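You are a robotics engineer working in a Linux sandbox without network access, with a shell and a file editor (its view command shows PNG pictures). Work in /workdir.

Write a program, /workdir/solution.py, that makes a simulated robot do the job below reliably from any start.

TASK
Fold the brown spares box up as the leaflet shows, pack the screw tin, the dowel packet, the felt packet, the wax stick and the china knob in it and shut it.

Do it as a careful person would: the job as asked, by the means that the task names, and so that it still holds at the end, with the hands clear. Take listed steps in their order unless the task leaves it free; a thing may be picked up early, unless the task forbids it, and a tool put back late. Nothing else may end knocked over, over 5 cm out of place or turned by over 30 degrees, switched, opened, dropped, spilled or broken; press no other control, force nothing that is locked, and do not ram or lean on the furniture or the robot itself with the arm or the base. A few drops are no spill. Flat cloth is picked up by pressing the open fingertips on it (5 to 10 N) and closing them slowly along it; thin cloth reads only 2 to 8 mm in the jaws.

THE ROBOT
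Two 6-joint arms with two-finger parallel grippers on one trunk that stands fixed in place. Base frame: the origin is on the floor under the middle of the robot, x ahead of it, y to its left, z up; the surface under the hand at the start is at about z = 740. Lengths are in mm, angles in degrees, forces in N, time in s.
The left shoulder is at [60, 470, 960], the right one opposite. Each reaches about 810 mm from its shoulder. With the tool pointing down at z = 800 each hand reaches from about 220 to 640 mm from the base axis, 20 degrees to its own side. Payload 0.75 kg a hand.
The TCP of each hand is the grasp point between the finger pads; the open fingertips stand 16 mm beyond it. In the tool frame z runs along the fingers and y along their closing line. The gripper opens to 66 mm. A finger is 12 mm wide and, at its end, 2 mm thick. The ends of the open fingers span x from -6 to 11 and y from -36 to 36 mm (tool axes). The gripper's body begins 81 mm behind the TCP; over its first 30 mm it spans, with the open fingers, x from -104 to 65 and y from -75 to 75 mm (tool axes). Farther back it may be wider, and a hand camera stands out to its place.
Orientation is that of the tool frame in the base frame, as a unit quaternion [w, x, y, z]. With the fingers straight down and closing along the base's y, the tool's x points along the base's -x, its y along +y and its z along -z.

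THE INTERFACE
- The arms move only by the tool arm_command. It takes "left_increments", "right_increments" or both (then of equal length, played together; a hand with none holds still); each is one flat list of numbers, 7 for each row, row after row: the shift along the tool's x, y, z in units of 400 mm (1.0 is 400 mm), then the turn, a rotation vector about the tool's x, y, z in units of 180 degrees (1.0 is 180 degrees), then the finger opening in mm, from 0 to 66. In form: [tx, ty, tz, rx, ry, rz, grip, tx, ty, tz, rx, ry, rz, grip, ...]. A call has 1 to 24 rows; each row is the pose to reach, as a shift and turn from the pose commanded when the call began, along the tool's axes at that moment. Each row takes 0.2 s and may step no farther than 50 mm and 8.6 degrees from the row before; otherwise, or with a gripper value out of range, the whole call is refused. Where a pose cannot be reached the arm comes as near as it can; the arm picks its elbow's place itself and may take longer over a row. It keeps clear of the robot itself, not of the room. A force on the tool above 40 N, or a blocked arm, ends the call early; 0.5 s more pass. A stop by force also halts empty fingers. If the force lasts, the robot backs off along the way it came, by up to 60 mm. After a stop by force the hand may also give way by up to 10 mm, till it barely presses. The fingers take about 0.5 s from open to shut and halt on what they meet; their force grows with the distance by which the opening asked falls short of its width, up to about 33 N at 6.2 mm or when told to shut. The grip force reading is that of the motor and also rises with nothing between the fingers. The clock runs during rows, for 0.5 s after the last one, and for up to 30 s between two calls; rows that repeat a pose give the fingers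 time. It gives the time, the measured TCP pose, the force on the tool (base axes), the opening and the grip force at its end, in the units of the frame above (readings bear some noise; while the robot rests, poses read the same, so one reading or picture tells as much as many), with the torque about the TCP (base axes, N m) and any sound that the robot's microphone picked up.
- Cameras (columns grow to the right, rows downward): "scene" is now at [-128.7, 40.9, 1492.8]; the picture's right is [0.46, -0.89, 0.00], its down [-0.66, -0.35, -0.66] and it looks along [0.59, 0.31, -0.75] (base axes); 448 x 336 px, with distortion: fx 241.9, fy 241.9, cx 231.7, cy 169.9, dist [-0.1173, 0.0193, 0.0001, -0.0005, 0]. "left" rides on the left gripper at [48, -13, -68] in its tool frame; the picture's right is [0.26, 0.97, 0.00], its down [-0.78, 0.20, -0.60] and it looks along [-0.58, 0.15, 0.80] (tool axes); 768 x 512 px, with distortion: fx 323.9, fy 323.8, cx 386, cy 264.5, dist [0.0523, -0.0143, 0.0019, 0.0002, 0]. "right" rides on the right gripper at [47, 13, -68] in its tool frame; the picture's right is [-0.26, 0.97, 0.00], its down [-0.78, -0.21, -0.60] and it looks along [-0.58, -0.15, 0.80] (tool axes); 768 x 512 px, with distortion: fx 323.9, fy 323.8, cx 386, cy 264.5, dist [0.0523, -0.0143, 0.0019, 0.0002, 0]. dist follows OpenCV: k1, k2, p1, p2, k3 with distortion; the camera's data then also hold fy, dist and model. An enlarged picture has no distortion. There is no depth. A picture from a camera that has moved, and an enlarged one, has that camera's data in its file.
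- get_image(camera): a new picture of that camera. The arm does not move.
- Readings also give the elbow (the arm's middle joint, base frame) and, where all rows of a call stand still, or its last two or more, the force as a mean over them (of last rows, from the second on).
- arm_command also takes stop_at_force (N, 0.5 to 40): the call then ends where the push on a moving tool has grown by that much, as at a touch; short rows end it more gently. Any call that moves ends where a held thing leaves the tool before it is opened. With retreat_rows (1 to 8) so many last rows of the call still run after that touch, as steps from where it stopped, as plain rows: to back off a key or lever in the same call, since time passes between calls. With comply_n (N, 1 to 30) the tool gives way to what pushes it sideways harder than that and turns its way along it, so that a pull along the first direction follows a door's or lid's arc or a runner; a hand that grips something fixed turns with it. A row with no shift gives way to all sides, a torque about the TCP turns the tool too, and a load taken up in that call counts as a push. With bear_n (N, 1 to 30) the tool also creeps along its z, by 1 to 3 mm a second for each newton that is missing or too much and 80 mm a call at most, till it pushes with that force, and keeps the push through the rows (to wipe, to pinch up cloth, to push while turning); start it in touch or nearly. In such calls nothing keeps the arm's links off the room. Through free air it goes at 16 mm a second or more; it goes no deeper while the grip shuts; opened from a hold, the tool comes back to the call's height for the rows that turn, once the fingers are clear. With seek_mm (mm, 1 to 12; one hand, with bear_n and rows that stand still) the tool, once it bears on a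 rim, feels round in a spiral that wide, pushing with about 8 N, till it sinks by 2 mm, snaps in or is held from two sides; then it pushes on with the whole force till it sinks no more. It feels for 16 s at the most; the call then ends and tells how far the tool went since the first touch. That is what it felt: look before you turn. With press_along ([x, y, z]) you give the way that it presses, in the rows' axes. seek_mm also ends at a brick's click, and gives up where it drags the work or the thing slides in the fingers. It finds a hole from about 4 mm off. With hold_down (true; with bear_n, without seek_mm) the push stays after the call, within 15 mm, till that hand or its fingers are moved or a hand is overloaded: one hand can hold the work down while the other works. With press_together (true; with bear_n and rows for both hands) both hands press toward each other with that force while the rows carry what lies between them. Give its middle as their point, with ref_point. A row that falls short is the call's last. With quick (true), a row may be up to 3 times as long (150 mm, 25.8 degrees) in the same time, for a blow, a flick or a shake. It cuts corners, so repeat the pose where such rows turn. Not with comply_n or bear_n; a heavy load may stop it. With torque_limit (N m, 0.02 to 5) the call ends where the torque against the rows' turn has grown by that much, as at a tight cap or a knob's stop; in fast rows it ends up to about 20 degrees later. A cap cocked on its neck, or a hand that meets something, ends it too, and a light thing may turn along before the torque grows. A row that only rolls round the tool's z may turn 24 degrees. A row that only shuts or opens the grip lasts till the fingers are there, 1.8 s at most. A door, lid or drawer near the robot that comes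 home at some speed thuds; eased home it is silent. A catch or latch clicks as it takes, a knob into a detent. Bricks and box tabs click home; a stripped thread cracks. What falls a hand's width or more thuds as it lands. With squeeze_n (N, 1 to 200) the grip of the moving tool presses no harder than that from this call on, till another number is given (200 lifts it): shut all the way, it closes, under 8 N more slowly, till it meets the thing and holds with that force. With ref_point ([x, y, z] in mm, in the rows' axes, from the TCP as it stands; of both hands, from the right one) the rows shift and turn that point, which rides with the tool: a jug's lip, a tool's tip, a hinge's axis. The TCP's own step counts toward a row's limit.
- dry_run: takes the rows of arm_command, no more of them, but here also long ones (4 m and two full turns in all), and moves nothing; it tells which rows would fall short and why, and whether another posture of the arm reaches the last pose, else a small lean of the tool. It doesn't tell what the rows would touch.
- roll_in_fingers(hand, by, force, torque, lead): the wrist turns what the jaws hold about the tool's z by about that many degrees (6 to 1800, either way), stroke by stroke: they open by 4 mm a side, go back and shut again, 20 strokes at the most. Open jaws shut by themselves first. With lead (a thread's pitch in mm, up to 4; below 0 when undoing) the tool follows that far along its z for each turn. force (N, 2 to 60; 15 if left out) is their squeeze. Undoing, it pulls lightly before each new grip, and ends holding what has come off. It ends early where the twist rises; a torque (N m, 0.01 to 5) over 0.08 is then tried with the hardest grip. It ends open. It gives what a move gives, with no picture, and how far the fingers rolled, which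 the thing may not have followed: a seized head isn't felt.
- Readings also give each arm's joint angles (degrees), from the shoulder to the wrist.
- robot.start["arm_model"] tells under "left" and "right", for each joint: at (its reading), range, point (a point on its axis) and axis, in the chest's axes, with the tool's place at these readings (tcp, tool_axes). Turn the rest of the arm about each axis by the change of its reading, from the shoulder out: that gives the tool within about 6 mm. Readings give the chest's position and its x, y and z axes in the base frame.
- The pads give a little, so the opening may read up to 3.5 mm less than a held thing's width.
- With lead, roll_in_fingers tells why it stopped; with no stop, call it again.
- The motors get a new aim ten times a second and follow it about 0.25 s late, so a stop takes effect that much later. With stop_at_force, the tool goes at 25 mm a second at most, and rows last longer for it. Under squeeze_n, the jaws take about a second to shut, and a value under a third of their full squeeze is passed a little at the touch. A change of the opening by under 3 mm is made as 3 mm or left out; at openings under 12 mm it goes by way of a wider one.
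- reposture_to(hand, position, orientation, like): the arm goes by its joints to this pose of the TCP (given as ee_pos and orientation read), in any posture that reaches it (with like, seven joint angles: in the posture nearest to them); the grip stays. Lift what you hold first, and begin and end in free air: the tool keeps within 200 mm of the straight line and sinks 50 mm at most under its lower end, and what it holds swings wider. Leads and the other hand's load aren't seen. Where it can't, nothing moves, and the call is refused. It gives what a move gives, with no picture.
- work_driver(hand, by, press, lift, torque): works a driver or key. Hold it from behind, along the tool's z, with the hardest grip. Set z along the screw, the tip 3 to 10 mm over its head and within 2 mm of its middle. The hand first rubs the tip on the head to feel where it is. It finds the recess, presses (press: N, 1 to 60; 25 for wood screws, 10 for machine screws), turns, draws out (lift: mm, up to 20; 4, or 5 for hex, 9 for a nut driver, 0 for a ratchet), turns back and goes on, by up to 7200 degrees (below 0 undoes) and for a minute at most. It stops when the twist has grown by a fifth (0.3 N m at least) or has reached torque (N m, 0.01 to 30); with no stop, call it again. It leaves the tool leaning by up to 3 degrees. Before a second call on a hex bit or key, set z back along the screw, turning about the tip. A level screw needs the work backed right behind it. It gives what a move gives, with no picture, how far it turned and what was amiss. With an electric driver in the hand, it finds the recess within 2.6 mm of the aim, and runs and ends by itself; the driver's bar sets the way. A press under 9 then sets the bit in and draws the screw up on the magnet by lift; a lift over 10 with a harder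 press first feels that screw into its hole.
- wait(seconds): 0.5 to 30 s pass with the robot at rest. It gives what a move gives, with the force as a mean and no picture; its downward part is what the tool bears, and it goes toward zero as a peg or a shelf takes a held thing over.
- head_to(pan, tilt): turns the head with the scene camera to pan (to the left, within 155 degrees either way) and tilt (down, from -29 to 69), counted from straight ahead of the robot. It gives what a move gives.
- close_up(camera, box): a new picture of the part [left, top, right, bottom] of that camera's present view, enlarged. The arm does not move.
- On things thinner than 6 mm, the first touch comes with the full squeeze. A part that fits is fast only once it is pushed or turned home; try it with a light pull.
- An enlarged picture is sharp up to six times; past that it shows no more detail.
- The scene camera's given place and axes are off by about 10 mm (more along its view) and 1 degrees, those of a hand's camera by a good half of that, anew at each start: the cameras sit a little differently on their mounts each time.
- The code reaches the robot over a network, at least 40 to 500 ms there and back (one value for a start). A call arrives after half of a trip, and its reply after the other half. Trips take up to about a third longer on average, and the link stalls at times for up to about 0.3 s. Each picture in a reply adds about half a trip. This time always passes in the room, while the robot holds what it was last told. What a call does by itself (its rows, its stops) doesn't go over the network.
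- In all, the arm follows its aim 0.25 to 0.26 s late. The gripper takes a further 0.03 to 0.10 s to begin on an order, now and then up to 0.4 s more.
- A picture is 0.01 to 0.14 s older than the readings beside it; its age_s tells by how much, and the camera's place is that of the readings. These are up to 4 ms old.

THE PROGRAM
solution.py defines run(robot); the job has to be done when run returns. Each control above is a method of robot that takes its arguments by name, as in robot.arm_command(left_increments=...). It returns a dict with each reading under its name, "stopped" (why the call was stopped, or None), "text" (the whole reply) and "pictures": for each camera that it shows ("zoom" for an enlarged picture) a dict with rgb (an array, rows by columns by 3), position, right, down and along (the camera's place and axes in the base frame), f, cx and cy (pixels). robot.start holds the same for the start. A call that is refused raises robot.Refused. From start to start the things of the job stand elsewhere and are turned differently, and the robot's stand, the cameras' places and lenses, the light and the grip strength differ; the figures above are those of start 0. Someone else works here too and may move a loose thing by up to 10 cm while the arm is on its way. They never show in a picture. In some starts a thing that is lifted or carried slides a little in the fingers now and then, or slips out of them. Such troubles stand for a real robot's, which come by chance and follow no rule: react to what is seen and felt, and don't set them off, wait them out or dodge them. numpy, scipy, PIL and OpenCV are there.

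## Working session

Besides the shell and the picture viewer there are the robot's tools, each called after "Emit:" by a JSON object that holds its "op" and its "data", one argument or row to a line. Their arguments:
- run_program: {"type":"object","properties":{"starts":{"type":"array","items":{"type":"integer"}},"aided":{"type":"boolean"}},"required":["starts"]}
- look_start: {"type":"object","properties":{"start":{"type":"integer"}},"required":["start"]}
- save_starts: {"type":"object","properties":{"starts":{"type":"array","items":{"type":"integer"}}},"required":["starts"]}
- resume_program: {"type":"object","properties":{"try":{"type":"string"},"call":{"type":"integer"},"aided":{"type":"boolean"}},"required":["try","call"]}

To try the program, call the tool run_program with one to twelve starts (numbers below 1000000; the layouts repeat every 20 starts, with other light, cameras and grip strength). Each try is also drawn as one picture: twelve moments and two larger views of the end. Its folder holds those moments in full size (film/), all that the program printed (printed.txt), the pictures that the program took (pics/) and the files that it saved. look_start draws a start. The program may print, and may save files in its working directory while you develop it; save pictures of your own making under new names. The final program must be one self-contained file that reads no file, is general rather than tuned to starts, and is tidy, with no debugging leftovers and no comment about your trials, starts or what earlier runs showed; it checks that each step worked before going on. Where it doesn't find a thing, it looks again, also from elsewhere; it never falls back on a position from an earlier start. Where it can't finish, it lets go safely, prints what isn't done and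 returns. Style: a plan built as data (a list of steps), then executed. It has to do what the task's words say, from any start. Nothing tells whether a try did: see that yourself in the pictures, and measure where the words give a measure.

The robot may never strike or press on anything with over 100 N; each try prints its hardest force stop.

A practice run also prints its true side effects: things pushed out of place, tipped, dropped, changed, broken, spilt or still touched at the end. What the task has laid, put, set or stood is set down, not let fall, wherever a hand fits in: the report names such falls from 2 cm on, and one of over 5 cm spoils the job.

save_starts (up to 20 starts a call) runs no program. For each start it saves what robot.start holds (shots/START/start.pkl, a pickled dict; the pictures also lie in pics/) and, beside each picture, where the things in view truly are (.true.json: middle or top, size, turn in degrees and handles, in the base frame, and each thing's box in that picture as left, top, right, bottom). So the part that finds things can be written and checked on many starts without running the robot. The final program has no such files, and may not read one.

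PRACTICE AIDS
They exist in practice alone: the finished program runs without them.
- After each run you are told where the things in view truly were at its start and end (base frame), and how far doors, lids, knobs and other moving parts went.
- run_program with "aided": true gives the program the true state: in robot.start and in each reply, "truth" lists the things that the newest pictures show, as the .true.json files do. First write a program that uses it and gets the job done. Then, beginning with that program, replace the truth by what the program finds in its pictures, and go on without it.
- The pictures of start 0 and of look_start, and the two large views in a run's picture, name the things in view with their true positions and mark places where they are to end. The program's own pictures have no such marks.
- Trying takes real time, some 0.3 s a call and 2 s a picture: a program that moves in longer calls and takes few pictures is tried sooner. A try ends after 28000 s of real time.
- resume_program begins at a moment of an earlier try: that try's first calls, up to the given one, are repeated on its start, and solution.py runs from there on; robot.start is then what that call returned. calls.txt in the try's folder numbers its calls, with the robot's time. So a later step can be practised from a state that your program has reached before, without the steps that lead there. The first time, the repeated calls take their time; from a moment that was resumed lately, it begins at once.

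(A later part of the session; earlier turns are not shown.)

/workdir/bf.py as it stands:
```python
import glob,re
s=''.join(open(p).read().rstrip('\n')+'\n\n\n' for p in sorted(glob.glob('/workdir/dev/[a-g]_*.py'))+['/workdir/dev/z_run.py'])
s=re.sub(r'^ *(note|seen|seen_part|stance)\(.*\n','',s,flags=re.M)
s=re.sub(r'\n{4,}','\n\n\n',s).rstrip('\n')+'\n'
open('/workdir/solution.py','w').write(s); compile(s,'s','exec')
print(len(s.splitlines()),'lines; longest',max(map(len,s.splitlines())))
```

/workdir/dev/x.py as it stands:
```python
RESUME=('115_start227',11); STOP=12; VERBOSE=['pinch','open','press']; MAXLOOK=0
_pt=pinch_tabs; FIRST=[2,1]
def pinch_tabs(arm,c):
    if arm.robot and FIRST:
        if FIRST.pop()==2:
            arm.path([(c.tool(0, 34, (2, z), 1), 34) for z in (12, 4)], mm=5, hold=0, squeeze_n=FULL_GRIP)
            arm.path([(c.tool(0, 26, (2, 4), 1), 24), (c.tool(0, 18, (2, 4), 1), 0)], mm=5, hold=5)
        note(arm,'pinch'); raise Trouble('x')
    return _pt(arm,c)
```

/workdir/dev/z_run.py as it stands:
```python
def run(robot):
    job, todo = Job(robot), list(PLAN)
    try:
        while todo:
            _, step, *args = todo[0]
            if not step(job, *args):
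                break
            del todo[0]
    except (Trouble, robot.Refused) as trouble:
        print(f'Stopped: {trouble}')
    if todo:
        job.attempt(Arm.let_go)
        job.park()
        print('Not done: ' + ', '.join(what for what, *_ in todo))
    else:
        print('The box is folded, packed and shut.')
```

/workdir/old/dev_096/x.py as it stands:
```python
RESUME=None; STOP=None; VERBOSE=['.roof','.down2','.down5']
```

```bash
cd /workdir; echo "RESUME=None; STOP=None; VERBOSE=[]; MAXLOOK=0" > dev/x.py; python3 bf.py; sed -n 1,420p solution.py
```

```text
1801 lines; longest 130
"""Folds the spares box, packs the five parts in it and shuts it.

Lengths are in mm, angles in degrees, forces in N. Poses are 4 x 4 matrices in the robot's base frame.
"""
import copy
import itertools
import math
import re

import cv2
import numpy as np
from scipy.ndimage import gaussian_filter1d
from scipy.optimize import least_squares
from scipy.spatial.transform import Rotation

TABLE = 740.0
X, Y, Z = np.eye(3)


class Trouble(Exception):
    """A step can't go on as planned."""


# ---------------------------------------------------------------- geometry

def cs(a):
    return math.cos(math.radians(a)), math.sin(math.radians(a))


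def heading(a):
    return np.array(cs(a))


def bearing(v):
    return math.degrees(math.atan2(v[1], v[0]))


def wrapped(a, period=360):
    return (a + period / 2) % period - period / 2


def rx(a):
    c, s = cs(a)
    return np.array([[1, 0, 0], [0, c, -s], [0, s, c]])


def ry(a):
    c, s = cs(a)
    return np.array([[c, 0, s], [0, 1, 0], [-s, 0, c]])


def rz(a):
    c, s = cs(a)
    return np.array([[c, -s, 0], [s, c, 0], [0, 0, 1]])


def unit(v):
    v = np.asarray(v, float)
    return v / np.maximum(np.linalg.norm(v, axis=-1, keepdims=True), 1e-9)


def dot(a, b):
    return (a * b).sum(-1)


def rotvec(R):
    return np.degrees(Rotation.from_matrix(R).as_rotvec())


def from_rotvec(v):
    return Rotation.from_rotvec(np.radians(v)).as_matrix()


def frame(z, y):
    z = unit(z)
    y = unit(np.asarray(y, float) - z * (z @ y))
    return np.column_stack([np.cross(y, z), y, z])


def pose(R, p=(0, 0, 0)):
    T = np.eye(4)
    T[:3, :3], T[:3, 3] = R, p
    return T


def inv(T):
    return pose(T[:3, :3].T, -T[:3, :3].T @ T[:3, 3])


def apply(T, P):
    return np.asarray(P, float) @ T[:3, :3].T + T[:3, 3]


def at(R, point, target):
    """The pose with the axes R that brings one of its points to the target."""
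    return pose(R, np.asarray(target, float) - R @ np.asarray(point, float))


def moved(T, shift):
    return pose(T[:3, :3], T[:3, 3] + shift)


def nudge(x):
    return pose(from_rotvec(x[:3]), x[3:6])


def blend(A, B, s):
    turn = rotvec(A[:3, :3].T @ B[:3, :3])
    return pose(A[:3, :3] @ from_rotvec(s * turn), A[:3, 3] + s * (B[:3, 3] - A[:3, 3]))


def gap(A, B):
    """Distance and angle between two poses."""
    return np.linalg.norm(A[:3, 3] - B[:3, 3]), np.linalg.norm(rotvec(A[:3, :3].T @ B[:3, :3]))


def yaw_of(T):
    return bearing(T[:2, 0])


def in_polygon(polygon, P):
    a = np.asarray(polygon, float)
    b = np.roll(a, -1, 0)
    x, y = P[:, :1], P[:, 1:2]
    left = x < a[:, 0] + (y - a[:, 1]) * (b[:, 0] - a[:, 0]) / (b[:, 1] - a[:, 1] + 1e-9)
    return (((a[:, 1] > y) != (b[:, 1] > y)) & left).sum(1) % 2 == 1


# ---------------------------------------------------------------- the arms

SIDE = {'left': -1, 'right': 1}
Q_LOW = np.array([-175, -104, 2, -175, -105, -175.0])
Q_HIGH = np.array([175, 70, 178, 175, 126, 175.0])
ELBOW_BEND, LINK, HAND = 59.55, 300.0, 199.7
TOOL_AXES = np.array([[0, 0, 1], [0, 1, 0], [-1, 0, 0.0]])
DOWN = frame(-Z, Y)
OPEN = 66.0
TIP = np.array([3.3, 0, 16])
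FULL_GRIP = 200
MOUNT = {name: pose(frame([-.577, -.153 * m, .802], [-.778, -.205 * m, -.597]), [47.4, 12.5 * m, -68.4])
         for name, m in SIDE.items()}


def shoulder(name):
    return np.array([60, -470.0 * SIDE[name], 960])


def chain(name, q):
    """The tool's pose, and a point and the direction of each joint's axis."""
    m, S = SIDE[name], shoulder(name)
    R1 = rz(m * q[0])
    R2 = R1 @ ry(q[1])
    R3 = R2 @ ry(q[2] - 90)
    R4 = R3 @ rx(m * q[3])
    R5 = R4 @ ry(q[4])
    R6 = R5 @ rx(m * q[5])
    E = S + R2 @ [ELBOW_BEND, 0, LINK]
    W = E + R3[:, 0] * LINK
    axes = np.array([m * Z, R1[:, 1], R1[:, 1], m * R3[:, 0], R4[:, 1], m * R5[:, 0]])
    return pose(R6 @ TOOL_AXES, W + R6[:, 0] * HAND), np.array([S, S, E, W, W, W]), axes


def fk(name, q):
    return chain(name, q)[0]


def ik(name, T, near=None):
    m, R6 = SIDE[name], T[:3, :3] @ TOOL_AXES.T
    d = T[:3, 3] - HAND * R6[:, 0] - shoulder(name)
    a, b, span = math.hypot(ELBOW_BEND, LINK), LINK, np.linalg.norm(d)
    if not 80 < span < a + b - 0.01:
        return None
    q1, up = bearing(d), bearing([math.hypot(d[0], d[1]), d[2]])
    q2 = 90 - up - math.degrees(math.acos((a * a + span * span - b * b) / (2 * a * span))) - bearing([LINK, ELBOW_BEND])
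    q3 = 90 - up + math.degrees(math.acos((b * b + span * span - a * a) / (2 * b * span))) - q2
    M = (rz(q1) @ ry(q2 + q3 - 90)).T @ R6
    q5 = math.degrees(math.acos(np.clip(M[0, 0], -1, 1)))
    both = [np.array([m * q1, q2, q3, m * bearing([-s * M[2, 0], s * M[1, 0]]), s * q5,
                      m * bearing([s * M[0, 2], s * M[0, 1]])]) for s in (1, -1)]
    return both[0] if near is None else min(both, key=lambda q: np.abs(q - near)[3:].sum())


def lead(name, q, way, push=None):
    """How far the soft joints must be told beyond q to get there against sag and friction, and to push with a force."""
    T, P, A = chain(name, q)
    masses = [((P[1] + P[2]) / 2, 0.8, 1), ((P[2] + P[3]) / 2, 0.7, 2), (0.6 * P[3] + 0.4 * T[:3, 3], 0.8, 5)]
    weight = sum(-9.81e-3 * mass * np.cross(A, p - P)[:, 2] * (np.arange(6) <= link) for p, mass, link in masses)
    friction = np.array([.2, .6, .5, .1, .15, .03])
    torque = friction * way
    if push is not None:
        torque = torque + np.cross(A, T[:3, 3] - P) @ push / 1000
    side = np.clip(torque / friction, -1, 1)
    play = np.array([.19, .42 + .09 * abs(weight[1]), .41, .17, .22, .18])
    sag = np.array([0, .15, 0, 0, 0, 0]) + np.array([0, .17, .145, .5, .55, 0]) * weight
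    return side * play - sag + (torque - friction * side) / np.array([3.5, 6.5, 6.5, .9, 1.8, .5])


def margin(q):
    return min(*(q - Q_LOW), *(Q_HIGH - q), 168 - q[2])


class Slipped(Trouble):
    """What the hand carried has left it."""


class Arm:
    """One arm, moved in true poses: the errors of its readings and the give of its joints are allowed for."""

    def __init__(self, robot, name):
        self.robot, self.name = robot, name
        self.offset, self.shift, self.mount = np.zeros(6), np.zeros(3), MOUNT[name]
        self.way, self.extra_press = np.zeros(6), 0.0
        self.carrying, self.clicks = False, 0
        self.take(robot.start)
        self.sent, self.aim_q, self.grip = self.q.copy(), self.q.copy(), self.width

    def take(self, reply):
        q = np.delete(reply[self.name + '_joint angles'], 2)
        T, P, A = chain(self.name, q)
        J = np.radians(np.cross(A, T[:3, 3] - P).T)
        self.q = q + J.T @ np.linalg.solve(J @ J.T + 16 * np.eye(3), np.array(reply[self.name + '_ee_pos']) - T[:3, 3])
        self.width, self.force = reply[self.name + '_grip_width'], np.array(reply[self.name + '_ft_force'])
        self.clicks += 'click' in reply['text']
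        self.reply = reply

    def true(self, q):
        return moved(fk(self.name, q + self.offset), self.shift)

    @property
    def now(self):
        return self.true(self.q)

    @property
    def aim(self):
        return self.true(self.aim_q)

    def joints(self, T, near=None):
        q = ik(self.name, moved(T, -self.shift), None if near is None else near + self.offset)
        return None if q is None else q - self.offset

    def room(self, *poses):
        """How far the joints stay from their limits on the way through the poses; below 0 where that can't be gone."""
        q, least = None, 999
        for T in poses:
            q = self.joints(T, q)
            if q is None:
                return -999
            least = min(least, margin(q))
        return least

    def wait(self, seconds):
        self.take(self.robot.wait(seconds=seconds))

    def swing(self, T):
        """Goes to a pose in free air by the joints."""
        q = self.joints(T)
        if q is None:
            raise Trouble('a pose is out of reach')
        way = np.sign(q - self.q)
        sent = q + lead(self.name, q, way)
        C = fk(self.name, sent)
        reply = self.robot.reposture_to(hand=self.name, position=C[:3, 3].tolist(),
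                                        orientation=np.roll(Rotation.from_matrix(C[:3, :3]).as_quat(), 1).tolist(),
                                        like=np.insert(sent, 2, 0).tolist())
        self.sent, self.aim_q, self.way = sent, q, way
        self.heed(reply)

    def heed(self, reply):
        """Takes in a move's reply. Gives the row at which a released grip cut it short, if it did."""
        self.take(reply)
        if not reply['stopped']:
            return None
        self.sent = self.q + lead(self.name, self.q, 0)
        row = re.search(r'row (\d+).*held thing', reply['stopped'])
        if row and not self.carrying:
            return int(row.group(1))
        self.aim_q = self.q.copy()
        raise (Slipped if row else Trouble)(reply['stopped'])

    def send(self, rows, **options):
        """Plays rows of (joint angles, opening)."""
        while rows:
            start, q0, g0, flat, ends = inv(fk(self.name, self.sent)), self.sent, self.grip, [], []
            for q, g in rows:
                mm, deg = gap(fk(self.name, q0), fk(self.name, q))
                n = max(1, math.ceil(mm / 45), math.ceil(deg / 8))
                if ends and ends[-1] + n > 24:
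                    break
                for f in np.arange(1, n + 1) / n:
                    D = start @ fk(self.name, q0 + (q - q0) * f)
                    flat += [*(D[:3, 3] / 400), *(rotvec(D[:3, :3]) / 180), min(OPEN, max(0, g0 + (g - g0) * f))]
                q0, g0 = q, g
                ends.append(len(flat) // 7)
            reply = self.robot.arm_command(**{self.name + '_increments': [float(a) for a in flat]}, **options)
            self.sent, self.grip = q0, g0
            cut = self.heed(reply)
            done = len(ends) if cut is None else sum(end < cut for end in ends)
            self.grip = g0 if cut is None else rows[done][1]
            rows = rows[done:]

    def path(self, points, mm=25, deg=6.5, hold=1, push=None, **options):
        """Goes in straight lines through poses, or (pose, opening) pairs, at so many mm and degrees a row."""
        rows, A, g0, q, turned_at = [], self.aim, self.grip, self.aim_q, self.aim_q
        for point in points:
            B, g = point if isinstance(point, tuple) else (point, g0)
            far, round_by = gap(A, B)
            n = max(1, math.ceil(far / mm - 1e-6), math.ceil(round_by / deg - 1e-6))
            todo = [(i / n, 1 / n) for i in range(n, 0, -1)]
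            while todo:
                f, step = todo.pop()
                ahead = self.joints(blend(A, B, f), q)
                if ahead is None or (ahead < Q_LOW).any() or (ahead > Q_HIGH).any():
                    raise Trouble('a path leaves the reach of the arm')
                if abs(ahead[3] - q[3]) > 6 and step > .02 / n:
                    todo += [(f, step / 2), (f - step / 2, step / 2)]
                    continue
                q = ahead
                going = np.abs(q - turned_at) > 0.08
                self.way, turned_at = np.where(going, np.sign(q - turned_at), self.way), np.where(going, q, turned_at)
                rows.append((q + lead(self.name, q, self.way, push), g0 + (g - g0) * f))
            A, g0 = B, g
        self.aim_q = q
        self.send(rows + rows[-1:] * hold, **options)

    def bear(self, points, force, **options):
        """Runs through the points pressing down, and corrects the press by what is felt on the way."""
        for i in range(0, len(points), 3):
            self.path(points[i:i + 3], hold=0, push=-Z * (force + self.extra_press), **options)
            self.extra_press = np.clip(self.extra_press + .6 * (force - self.force[2]), -10, 12)

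    def close(self, T, force):
        """Shuts the fingers at a pose and waits till they have come to rest."""
        self.path([(T, 0)], hold=4, squeeze_n=force)
        for _ in range(8):
            before = self.width
            self.wait(.5)
            if before - self.width < .4:
                break

    def rise(self, by):
        self.path([moved(self.aim, Z * by)], hold=0)

    def above(self, T, height, q):
        """The pose straight over T at that height, or as high as the joints allow."""
        while T[2, 3] < height - 1:
            higher = moved(T, Z * min(10, height - T[2, 3]))
            ahead = self.joints(higher, q)
            if ahead is None or margin(ahead) < 1:
                break
            T, q = higher, ahead
        return T

    def travel(self, T, opening=OPEN, height=TABLE + 190):
        """Goes up to a safe height, over, and down to the pose."""
        self.extra_press = 0.0
        up, over = self.above(self.aim, height, self.aim_q), self.above(T, height, None)
        if up[2, 3] > self.aim[2, 3] + 1:
            self.path([(up, opening)], mm=35, hold=0)
        self.swing(over)
        if over[2, 3] > T[2, 3] or self.grip != opening:
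            self.path([(T, opening)], mm=30)

    def let_go(self):
        """Opens the hand and draws it back and up from wherever it is."""
        self.carrying = False
        for _ in range(3):
            T = self.aim
            back = moved(T, 8 * Z - 12 * T[:3, 2])
            try:
                return self.path([(back, OPEN), moved(back, 40 * Z - 50 * T[:3, 2])], mm=8, squeeze_n=FULL_GRIP)
            except (Trouble, self.robot.Refused):
                continue


class Ghost(Arm):
    """A stand-in for an arm that goes through a move in thought only."""

    def __init__(self, arm):
        vars(self).update(vars(arm), robot=None, least=999)

    def wait(self, seconds):
        pass

    def swing(self, T):
        self.q = self.aim_q = self.joints(T)
        if self.room(T) < 0:
            raise Trouble('a pose is out of reach')

    def send(self, rows, **options):
        self.q = self.aim_q
        for q, self.grip in rows:
            self.least, self.width = min(self.least, margin(q)), self.grip

    def rehearse(self, move, *args):
        """How far the joints would stay from their limits; below 0 where the move can't be made."""
        try:
            move(self, *args)
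        except Trouble:
            return -999
        return self.least


# ---------------------------------------------------------------- the box

CARD, HALF_U, HALF_V, WALL, ROLL, LID = 2.8, 96.4, 81.6, 55.0, 6.8, 153.6


def mirrored(half):
    return half + [(-u, v) for u, v in reversed(half)]


def flipped(polygon, su, sv):
    return [(su * u, sv * v) for u, v in polygon]


EAR = [(99.3, 78.2), (149.9, 78.2), (149.9, 118), (140.5, 138.4), (99.3, 138.4)]
WING = [(92.3, 143), (97.5, 143), (110.5, 150.5), (122, 163), (131.5, 178), (139.3, 194.5), (139.3, 265.2),
        (94, 283), (92.3, 283)]
SIDE_WALL = [(96.4, -78.2), (151.7, -78.2), (151.7, 78.2), (96.4, 78.2)]
# For each panel, in the flat blank (u across, v toward the lid): its parent, a point of its crease,
```

```bash
cd /workdir; sed -n 420,860p solution.py
```

```text
# For each panel, in the flat blank (u across, v toward the lid): its parent, a point of its crease,
# the way it points from there, and its outline.
PANELS = {
    'base': (None, None, None, mirrored([(96.4, -81.6), (96.4, 81.6)])),
    'left side': ('base', (-96.4, 0), (-1, 0), flipped(SIDE_WALL, -1, 1)),
    'right side': ('base', (96.4, 0), (1, 0), SIDE_WALL),
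    'left front ear': ('left side', (0, -78.2), (0, -1), flipped(EAR, -1, -1)),
    'right front ear': ('right side', (0, -78.2), (0, -1), flipped(EAR, 1, -1)),
    'left back ear': ('left side', (0, 78.2), (0, 1), flipped(EAR, -1, 1)),
    'right back ear': ('right side', (0, 78.2), (0, 1), EAR),
    'front wall': ('base', (0, -81.6), (0, -1), mirrored([(96.4, -81.6), (96.4, -136.6)])),
    'wall top': ('front wall', (0, -136.6), (0, -1), mirrored([(93.8, -136.6), (93.8, -143.4)])),
    'inner wall': ('wall top', (0, -143.4), (0, -1), mirrored(
        [(93.8, -143.4), (91, -196.8), (71.2, -196.8), (69.7, -199.8), (36.6, -199.8), (35, -196.8)])),
    'back wall': ('base', (0, 81.6), (0, 1), mirrored([(96.4, 81.6), (96.4, 136.4)])),
    'lid': ('back wall', (0, 136.4), (0, 1), mirrored([(92.3, 136.4), (92.3, 290)])),
    'left lid wing': ('lid', (-92.3, 0), (-1, 0), flipped(WING, -1, 1)),
    'right lid wing': ('lid', (92.3, 0), (1, 0), WING),
    'lid flap': ('lid', (0, 290), (0, 1), mirrored([(87.6, 290), (75.8, 337)])),
}
NAMES = list(PANELS)
HINGES = NAMES[1:]


def lineage(name):
    return [] if name is None else [name] + lineage(PANELS[name][0])


def ears_of(side):
    return [name for name in HINGES if PANELS[name][0] == side]


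def hinge_axis(name):
    way = PANELS[name][2]
    return np.array([way[1], -way[0], 0.0])


def edge_samples(step=5.0):
    """Points along the panels' edges: panel, place, direction, outward normal, and 1 for a cut or 0 for a crease."""
    rows = []
    for k, name in enumerate(NAMES):
        polygon = np.array(PANELS[name][3], float)
        for a, b in zip(polygon, np.roll(polygon, -1, 0)):
            d = unit(b - a)
            n = np.array([d[1], -d[0]])
            if in_polygon(polygon, ((a + b) / 2 + .3 * n)[None])[0]:
                n = -n
            count = round(np.linalg.norm(b - a) / step)
            for p in a + np.outer((np.arange(count) + .5) / max(count, 1), b - a):
                beside = [o for o in NAMES if o != name and in_polygon(PANELS[o][3], (p + .5 * n)[None])[0]]
                if not any(PANELS[o][0] == name for o in beside):
                    rows.append((k, *p, *d, *n, PANELS[name][0] not in beside))
    return np.array(rows)


EDGES = edge_samples()
CARRIES = {name: np.array([name in lineage(other) for other in NAMES]) for name in NAMES}


class Box:
    """Where the box lies and how far each crease is folded."""

    def __init__(self, x, y, yaw, angles=None):
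        self.x, self.y, self.yaw = x, y, yaw
        self.angles = dict(angles or dict.fromkeys(HINGES, 0.0))
        self.pose = pose(rz(yaw), (x, y, TABLE + CARD / 2))

    def __getitem__(self, name):
        return self.angles[name]

    def placed(self, x, y, yaw):
        return Box(x, y, yaw, self.angles)

    def folded(self, angles):
        return Box(self.x, self.y, self.yaw, {**self.angles, **angles})

    def edges(self, view, panels=None):
        _, P, _, normal, bare = seen_edges(view, self, panels)
        return P, normal, bare

    def panels(self):
        """For each panel, the pose that takes its flat coordinates into the room."""
        T = {'base': self.pose}
        for name in HINGES:
            parent, point, way, _ = PANELS[name]
            R = ry(-way[0] * self[name]) if way[0] else rx(way[1] * self[name])
            T[name] = T[parent] @ at(R, (*point, 0), (*point, 0))
        return T


def first_hit(panels, eye, rays):
    """The multiple of each ray at which it first meets a panel."""
    best = np.full(len(rays), np.inf)
    for name, T in panels.items():
        o, d = (eye - T[:3, 3]) @ T[:3, :3], rays @ T[:3, :3]
        s = -o[2] / (d[:, 2] + 1e-9)
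        hit = (s > 0) & (s < best) & in_polygon(PANELS[name][3], o[:2] + s[:, None] * d[:, :2])
        best[hit] = s[hit]
    return best


# ---------------------------------------------------------------- pictures

def blurred(image, sigma):
    return cv2.GaussianBlur(image, (0, 0), sigma)


def sample(image, uv):
    grid = uv.astype(np.float32).reshape(len(uv), -1, 2)
    values = cv2.remap(image, grid[..., 0], grid[..., 1], cv2.INTER_LINEAR, borderMode=cv2.BORDER_CONSTANT)
    return values.reshape(uv.shape[:-1] + image.shape[2:])


def finger_corners(width, sign, back):
    """The corners, in the tool frame, of a finger's last so many mm."""
    half = width / 2 + .04
    return np.array([[x, sign * y, 16 - d] for d in (0, back) for x, y in (
        (8.4 + .2 * d, half + 1.63 + .44 * d), (8.4 + .2 * d, half + .098 * d),
        (-1.7 - .356 * d, half + .098 * d), (-1.7 - .356 * d, half + 1.63 + .44 * d))])


class View:
    """A picture with the pose of its camera. For a hand's camera that pose follows from the arm's calibration."""

    def __init__(self, picture, arm=None):
        self.rgb, self.arm = picture['rgb'], arm
        self.lens = (picture['f'], picture.get('fy', picture['f']), picture['cx'], picture['cy'], *picture['dist'][:4])
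        self.given = pose(frame(picture['along'], picture['down']), picture['position'])
        self.correction = np.zeros(6)
        self.log = np.log(blurred(self.rgb.astype(np.float32), .8) + 12)
        covered = cv2.morphologyEx((self.rgb.max(2) < 75).astype(np.uint8), cv2.MORPH_OPEN, np.ones((15, 15), np.uint8))
        if arm:
            self.q, self.width = arm.q.copy(), arm.width
            self.cover_fingers(covered)
        self.clear = 1 - cv2.dilate(covered, np.ones((9, 9), np.uint8)).astype(np.float32)
        self.maps = {0: self.edge_maps()}

    @property
    def camera(self):
        return (self.arm.true(self.q) @ self.arm.mount if self.arm else self.given) @ nudge(self.correction)

    def pixels(self, P, camera=None):
        """Where points show, and whether they lie before the camera."""
        P = apply(inv(self.camera if camera is None else camera), P)
        fx, fy, cx, cy, k1, k2, p1, p2 = self.lens
        z = np.maximum(P[..., 2], 1.0)
        x, y = P[..., 0] / z, P[..., 1] / z
        r = np.minimum(x * x + y * y, 2.6)
        k = 1 + k1 * r + k2 * r * r
        uv = np.stack([fx * (x * k + 2 * p1 * x * y + p2 * (r + 2 * x * x)) + cx,
                       fy * (y * k + p1 * (r + 2 * y * y) + 2 * p2 * x * y) + cy], -1)
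        return np.clip(uv, -3000, 3000)

    def cover_fingers(self, covered):
        for sign in (-1, 1):
            knuckle = np.array([[x, sign * (self.width / 2 + y), z] for y in (4, 27)
                                for x, z in ((22, -36), (30, -48), (-24, -40), (-28, -60), (26, -58))])
            for C in (finger_corners(self.width, sign, 55), knuckle):
                P = np.concatenate([C + (c - C) * f for c in C for f in (0, .25, .5)])
                P = P[apply(inv(self.arm.mount), P)[:, 2] > 8]
                cv2.fillConvexPoly(covered, cv2.convexHull(self.pixels(P, self.arm.mount).astype(np.int32)), 1)

    def edge_maps(self):
        """Smoothed fields of the sharp edges: from card toward table, and (as doubled angles) of any kind."""
        fine, soft = (np.stack([cv2.Sobel(blurred(self.log, sigma), cv2.CV_32F, *order, scale=1 / 8)
                                for order in ((1, 0), (0, 1))], 2) for sigma in (.7, 4))

        def weight(strength, wide, faint):
            sharp = np.maximum(strength - .8 * wide, 0)
            return (sharp ** 2 / (sharp ** 2 + faint ** 2) / (strength + 1e-6))[..., None]
        less_brown = np.float32([-1, .72, .38])
        outline = fine @ less_brown * weight(*(np.linalg.norm(g @ less_brown, axis=2) for g in (fine, soft)), .004)
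        gx, gy = fine[:, :, 0], fine[:, :, 1]
        strength, wide = (np.sqrt((g * g).sum((2, 3))) for g in (fine, soft))
        doubled = np.dstack([dot(gx, gx) - dot(gy, gy), 2 * dot(gx, gy)]) / (strength[..., None] + 1e-6)
        lines = doubled * weight(strength, wide, .016)
        return np.dstack([outline, lines]) * self.clear[..., None]

    def smoothed(self, sigma):
        if sigma not in self.maps:
            self.maps[sigma] = blurred(self.maps[0], sigma) * math.hypot(1, sigma / 1.2)
        return self.maps[sigma]

    def nearest_edge(self, uv, normal, reach, signed):
        """For each point, how far along its normal the likeliest edge lies, and whether there is one."""
        steps = np.arange(-reach - 2, reach + 2.1, .5)
        line = uv[:, None] + normal[:, None] * steps[:, None]
        slope = 2 * gaussian_filter1d(sample(self.log, line), 1.5, axis=1, order=1)
        strength = np.where(signed[:, None], slope @ [-2.5, 1.8, 1], np.linalg.norm(slope, axis=2) / 1.8)
        strength[cv2.erode(sample(self.clear, line), np.ones((1, 9), np.uint8)) < 1] = 0
        peak = (strength > np.roll(strength, 1, 1)) & (strength >= np.roll(strength, -1, 1)) & (np.abs(steps) <= reach)
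        k = (peak * np.minimum(strength, .06) * np.exp(-.7 * (steps / reach) ** 2)).argmax(1).clip(1, len(steps) - 2)
        a, b, c = (strength[np.arange(len(uv)), k + i] for i in (-1, 0, 1))
        found = peak[np.arange(len(uv)), k] & (b > .012) & (a != 0) & (c != 0)
        return steps[k] + .25 * (a - c) / np.minimum(a - 2 * b + c, -1e-6), found


def finger_outline(width, mount):
    """Points on the outline of the fingers as their camera sees them, and the outline's direction there."""
    points, ways = [], []
    for sign in (-1, 1):
        C = finger_corners(width, sign, 40)
        P = apply(inv(mount), C)
        xy = (P[:, :2] / P[:, 2:]).astype(np.float32)
        hull = cv2.convexHull(xy, returnPoints=False)[:, 0]
        for a, b in zip(hull, np.roll(hull, -1)):
            if min(a, b) < 4:
                n = int(np.linalg.norm(xy[a] - xy[b]) * (108 if max(a, b) < 4 else 40))
                points += [C[a] + (C[b] - C[a]) * f for f in np.linspace(0, 1, n + 2)[1:-1]]
                ways += [unit(C[b] - C[a])] * n
    return np.array(points), np.array(ways)


def finger_edges(view, mount, reach):
    """Outline points of the fingers, with the places and normals of the dark edges found for them."""
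    P, D = finger_outline(view.width, mount)
    uv = view.pixels(P, mount)
    normal = unit(view.pixels(P + .2 * D, mount) - uv)[:, ::-1] * [1, -1]
    steps = np.arange(-reach - 2, reach + 2.1, .5)
    line = np.exp(sample(view.log, uv[:, None] + normal[:, None] * steps[:, None])).mean(2)
    slope = np.where(np.roll(line, 6, 1) < 105, 2 * gaussian_filter1d(line, 2, axis=1, order=1), 0)[:, 4:-4]
    k = slope.argmax(1)
    inside = ((uv > reach + 8) & (uv < np.array(view.rgb.shape[1::-1]) - reach - 8)).all(1)
    i = np.flatnonzero((slope.max(1) > 8) & inside & (k > 0) & (k < slope.shape[1] - 1))
    a, b, c = (slope[i, k[i] + j] for j in (-1, 0, 1))
    offset = steps[4:-4][k[i]] + .25 * (a - c) / np.minimum(a - 2 * b + c, -1e-6)
    return P[i], uv[i] + normal[i] * offset[:, None], normal[i]


def fit_mount(name, views):
    """How the camera truly sits on the hand, from where the fingers show at several openings."""
    x, spread = np.zeros(6), np.array([.8, .8, .8, 8, 8, 20])
    for reach in (40, 25, 12, 6, 3):
        found = [finger_edges(view, MOUNT[name] @ nudge(x), reach) for view in views]

        def misses(x):
            mount = MOUNT[name] @ nudge(x)
            return np.concatenate([dot(view.pixels(P, mount) - uv, normal)
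                                   for view, (P, uv, normal) in zip(views, found)] + [x / spread])
        x = least_squares(misses, x, loss='cauchy', f_scale=reach / 5).x
    return MOUNT[name] @ nudge(x)


# ---------------------------------------------------------------- finding the box

def seen_edges(view, box, panels=None):
    """The edge points that the view should show: panel, place, pixel, normal in the picture, and if against the table."""
    E = EDGES if panels is None else EDGES[panels[EDGES[:, 0].astype(int)]]
    T, camera = box.panels(), view.camera
    k, eye = E[:, 0].astype(int), camera[:3, 3]
    M = np.array([T[name] for name in NAMES])[k, :3]
    P, along, out = (np.einsum('nij,nj->ni', M[:, :, :2], E[:, i:i + 2]) for i in (1, 3, 5))
    P += M[:, :, 3]
    aside = unit(np.cross(P - eye, along))
    aside *= np.sign(dot(aside, out))[:, None]
    P += M[:, :, 2] * np.sign(dot(M[:, :, 2], aside))[:, None] * CARD / 2
    far = np.linalg.norm(P - eye, axis=1)
    before, behind = (first_hit(T, eye, np.concatenate([P, P + 4 * aside]) - eye).reshape(2, -1) - 1) * far
    bare = np.isinf(behind)
    shown = (before > -5) & (bare | (behind > 6) & (E[:, 7] > 0)) & ((P - eye) @ camera[:3, 2] > .45 * far)
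    uv = view.pixels(P, camera)
    normal = unit(view.pixels(P + .2 * along, camera) - uv)[:, ::-1] * [1, -1]
    normal *= np.sign(dot(normal, view.pixels(P + .2 * aside, camera) - uv))[:, None]
    return k[shown], P[shown], uv[shown], normal[shown], bare[shown]


def agreement(maps, uv, normal, bare):
    """How well the picture's edges bear out each point. uv may hold several trial places for each."""
    if not len(uv):
        return np.zeros(uv.shape[:-1])
    nx, ny = normal.T
    weights = np.column_stack([normal * bare[:, None], np.column_stack([nx * nx - ny * ny, 2 * nx * ny]) * ~bare[:, None]])
    return np.einsum('n...c,nc->n...', sample(maps, uv), weights)


def grid(reach, step):
    """Level shifts, up to so far either way."""
    return np.array([(*xy, 0) for xy in itertools.product(np.arange(-reach, reach + .1, step), repeat=2)])


def place_scores(views, thing, shifts, step, **which):
    """How well the views' edges fit the thing at each shift."""
    score = np.zeros(len(shifts))
    for view in views:
        P, normal, bare = thing.edges(view, **which)
        some = slice(0, None, 1 if len(P) < 60 else max(2, int(step / 2)))
        maps = view.smoothed(max(1, step * view.lens[0] / 550))
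        score += agreement(maps, view.pixels(P[some, None] + shifts), normal[some], bare[some]).sum(0)
    return score


def search_place(views, thing, reach, turns, step, **which):
    """Tries the box or a part at all places near its last one and gives the best."""
    shifts = grid(reach, step)
    score = np.array([place_scores(views, thing.placed(thing.x, thing.y, thing.yaw + turn), shifts, step, **which)
                      for turn in turns])
    i, j = np.unravel_index(score.argmax(), score.shape)
    return thing.placed(*(thing.pose[:3, 3] + shifts[j])[:2], thing.yaw + turns[i])


def search_angle(views, box, name, low, high, likely_same):
    """Tries a crease at all angles in a range and gives the best."""
    def score(angle):
        total = -likely_same * min(abs(angle - box[name]), 1 + .05 * abs(angle - box[name]))
        for view in views:
            _, _, uv, normal, bare = seen_edges(view, box.folded({name: angle}), CARRIES[name])
            if len(uv):
                total += (agreement(view.smoothed(1.5), uv, normal, bare) - .15 * sample(view.clear, uv)).sum()
        return total
    return box.folded({name: max(np.arange(low, high + 1, 3.0), key=score)})


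def refine(views, box, reaches=(6, 4, 3, 2), loose=(), arm=None):
    """Moves the model and its loose creases onto the edges in the views. With an arm, its joint offsets are fitted too.

    Gives the box and the share of its outline that was found.
    """
    spread = np.concatenate([[50, 50, 17], [3.0 * (name in loose) for name in HINGES],
                             [.8, .6, .6, 3.5, 2, 2, 3, 3, 2] if arm else np.zeros(9),
                             np.tile([.2, .2, .15, .7, .7, .7], len(views))]) + 1e-4
    own = 3 + len(HINGES) + 9
    x = np.concatenate([np.zeros(own - 9), np.r_[arm.offset, arm.shift] if arm else np.zeros(9), np.zeros(6 * len(views))])
    first = box
    for view in views:
        view.correction = np.zeros(6)
    for reach in np.repeat(reaches, 2):
        H, g, hits, tried = np.diag(spread ** -2.0), -x / spread ** 2, 0, 0
        T = box.panels()
        for i, view in enumerate(views):
            k, P, uv, normal, bare = seen_edges(view, box)
            if not len(k):
                continue
            miss, found = view.nearest_edge(uv, normal, reach, bare)
            camera, clear = view.camera, sample(view.clear, uv) > .99
            hits, tried = hits + (found & bare & clear & (np.abs(miss) < 1.5)).sum(), tried + (bare & clear).sum()
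            slope = np.column_stack([dot(view.pixels(P + .1 * e, camera) - uv, normal) * 10 for e in (X, Y, Z)])

            def turning(point, axis):
                return np.radians(np.cross(P - point, slope) @ axis)
            J = np.zeros((len(P), len(x)))
            J[:, :3] = np.column_stack([slope[:, :2], turning(box.pose[:3, 3], Z)])
            for j, name in enumerate(HINGES):
                crease = apply(T[name], (*PANELS[name][1], 0))
                J[:, 3 + j] = CARRIES[name][k] * turning(crease, T[name][:3, :3] @ hinge_axis(name))
            if arm:
                _, points, axes = chain(arm.name, view.q + arm.offset)
                J[:, own - 9:own] = -np.column_stack([*map(turning, points + arm.shift, axes), slope])
            J[:, own + 6 * i:own + 6 * i + 6] = -np.column_stack([turning(camera[:3, 3], camera[:3, :3]), slope @ camera[:3, :3]])
            weight = found * np.where(bare, .3, .1) / (1 + (miss / (reach / 3)) ** 2) * (2 / reach) ** 2
            H, g = H + J.T @ (J * weight[:, None]), g + J.T @ (weight * miss)
        x = x + np.linalg.solve(H, g)
        box = Box(first.x + x[0], first.y + x[1], first.yaw + x[2], {n: first[n] + a for n, a in zip(HINGES, x[3:])})
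        for i, view in enumerate(views):
            view.correction = x[own + 6 * i:own + 6 * i + 6]
        if arm:
            arm.offset, arm.shift = x[own - 9:own - 3], x[own - 3:own]
    return box, hits / max(tried, 20)


def find_blank(view):
    """The flat blank, anywhere before the left arm."""
    box = search_place([view], Box(430, 380, 0), 240, np.arange(-90, 91, 4), 8)
    return refine([view], search_place([view], box, 12, np.arange(-4, 5), 3), (3, 2))


def table_edge(view, box):
    """The x at which the pale table begins, before the box."""
    xs = box.x + np.arange(-300, -100, 2.0)
    P = np.array([[(x, y, TABLE) for y in box.y + np.arange(-250, 200, 10)] for x in xs])
    bright = np.median(sample(view.log, view.pixels(P))[..., 1], axis=1)
    return xs[gaussian_filter1d(bright, 2, order=1).argmax()]


def shows_through(views, box):
    """Whether other colours than the card's show where the lid is taken to cover the box."""
    if box['back wall'] + box['lid'] < 150:
        return False
    for view in views:
        uv = view.pixels(apply(box.panels()['lid'], grid(60, 4) + (0, 213, 0)))
        colours = sample(view.log, uv)[sample(view.clear, uv) > .99]
        hues = colours - colours.mean(1, keepdims=True)
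        if len(hues) > 300 and (np.linalg.norm(hues - np.median(hues, 0), axis=1) > .2).mean() > .08:
            return True
    return False


def track(views, box, ranges, loose):
    """Finds the box again after a move. Gives it and the share of its outline that was found.

    ranges holds the creases that the move was meant for, with their likely angles; the loose ones may have changed too.
    """
    steady = ~np.any([CARRIES[name] for name in ranges] + [np.zeros(len(NAMES), bool)], 0)
    loose = [name for name in HINGES if name in loose and name not in ranges]
    best = (box, -1)
    for reach, step, turns in ((36, 4, np.arange(-8, 9, 2)), (136, 8, np.arange(-33, 34, 3))):
        trial = search_place(views, box, reach, turns, step, panels=steady)
        trial = search_place(views, trial, 6, np.arange(-1.5, 1.6, .75), 1.5, panels=steady)
        for name in [*ranges, *loose, *ranges]:
            span = 45 if 'ear' in name else 21
            trial = search_angle(views, trial, name, *ranges.get(name, (trial[name] - span, trial[name] + span)), name in loose)
        best = max(best, refine(views, trial, loose=[*ranges, *loose]), key=lambda result: result[1])
        if best[1] > .7:
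            break
    return (box, 0) if shows_through(views, best[0]) else best


# ---------------------------------------------------------------- finding the parts

TRAY_FLOOR = 4.0
# Length, width and corner radius; the heights of the upright sides' foot and top;
# hue, its spread, the least saturation, and the least brightness as a share of the table's.
SHAPES = {
    'screw tin': (49, 49, 24.5, 0, 19, (3, 12, 60, .4)),
    'dowel packet': (60, 34, 0, 0, 18, (120, 45, 25, .3)),
    'felt packet': (40, 40, 0, 0, 17, (217, 25, 25, .3)),
    'wax stick': (62, 22, 0, 0, 17, (30, 10, 75, .75)),
    'china knob': (33, 33, 16.5, 17, 21, None),
    'tray': (250, 200, 10, 4, 6, None),
    'walls': (193, 160, 0, 0, 53, None),
}
HOLLOW = ('tray', 'walls')


class Part:
    """A thing with upright sides that stands on the tray, or about as high."""

    def __init__(self, name, x, y, yaw=0.0):
        self.name, self.x, self.y, self.yaw = name, x, y, yaw
        self.length, self.width, self.radius, self.foot, self.top, self.colour = SHAPES[name]
        self.round = self.length == 2 * self.radius
        self.pose = pose(rz(yaw), (x, y, TABLE + TRAY_FLOOR))

    def placed(self, x, y, yaw):
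        return Part(self.name, x, y, yaw)

    def ring(self, height=0.0):
        half = np.array([self.length, self.width]) / 2 - self.radius
        angles = np.arange(7.5, 360, 15) if self.radius else (45, 135, 225, 315)
        return apply(self.pose, [(*(np.sign(heading(a)) * half + self.radius * heading(a)), height) for a in angles])

    def distance(self, P):
```

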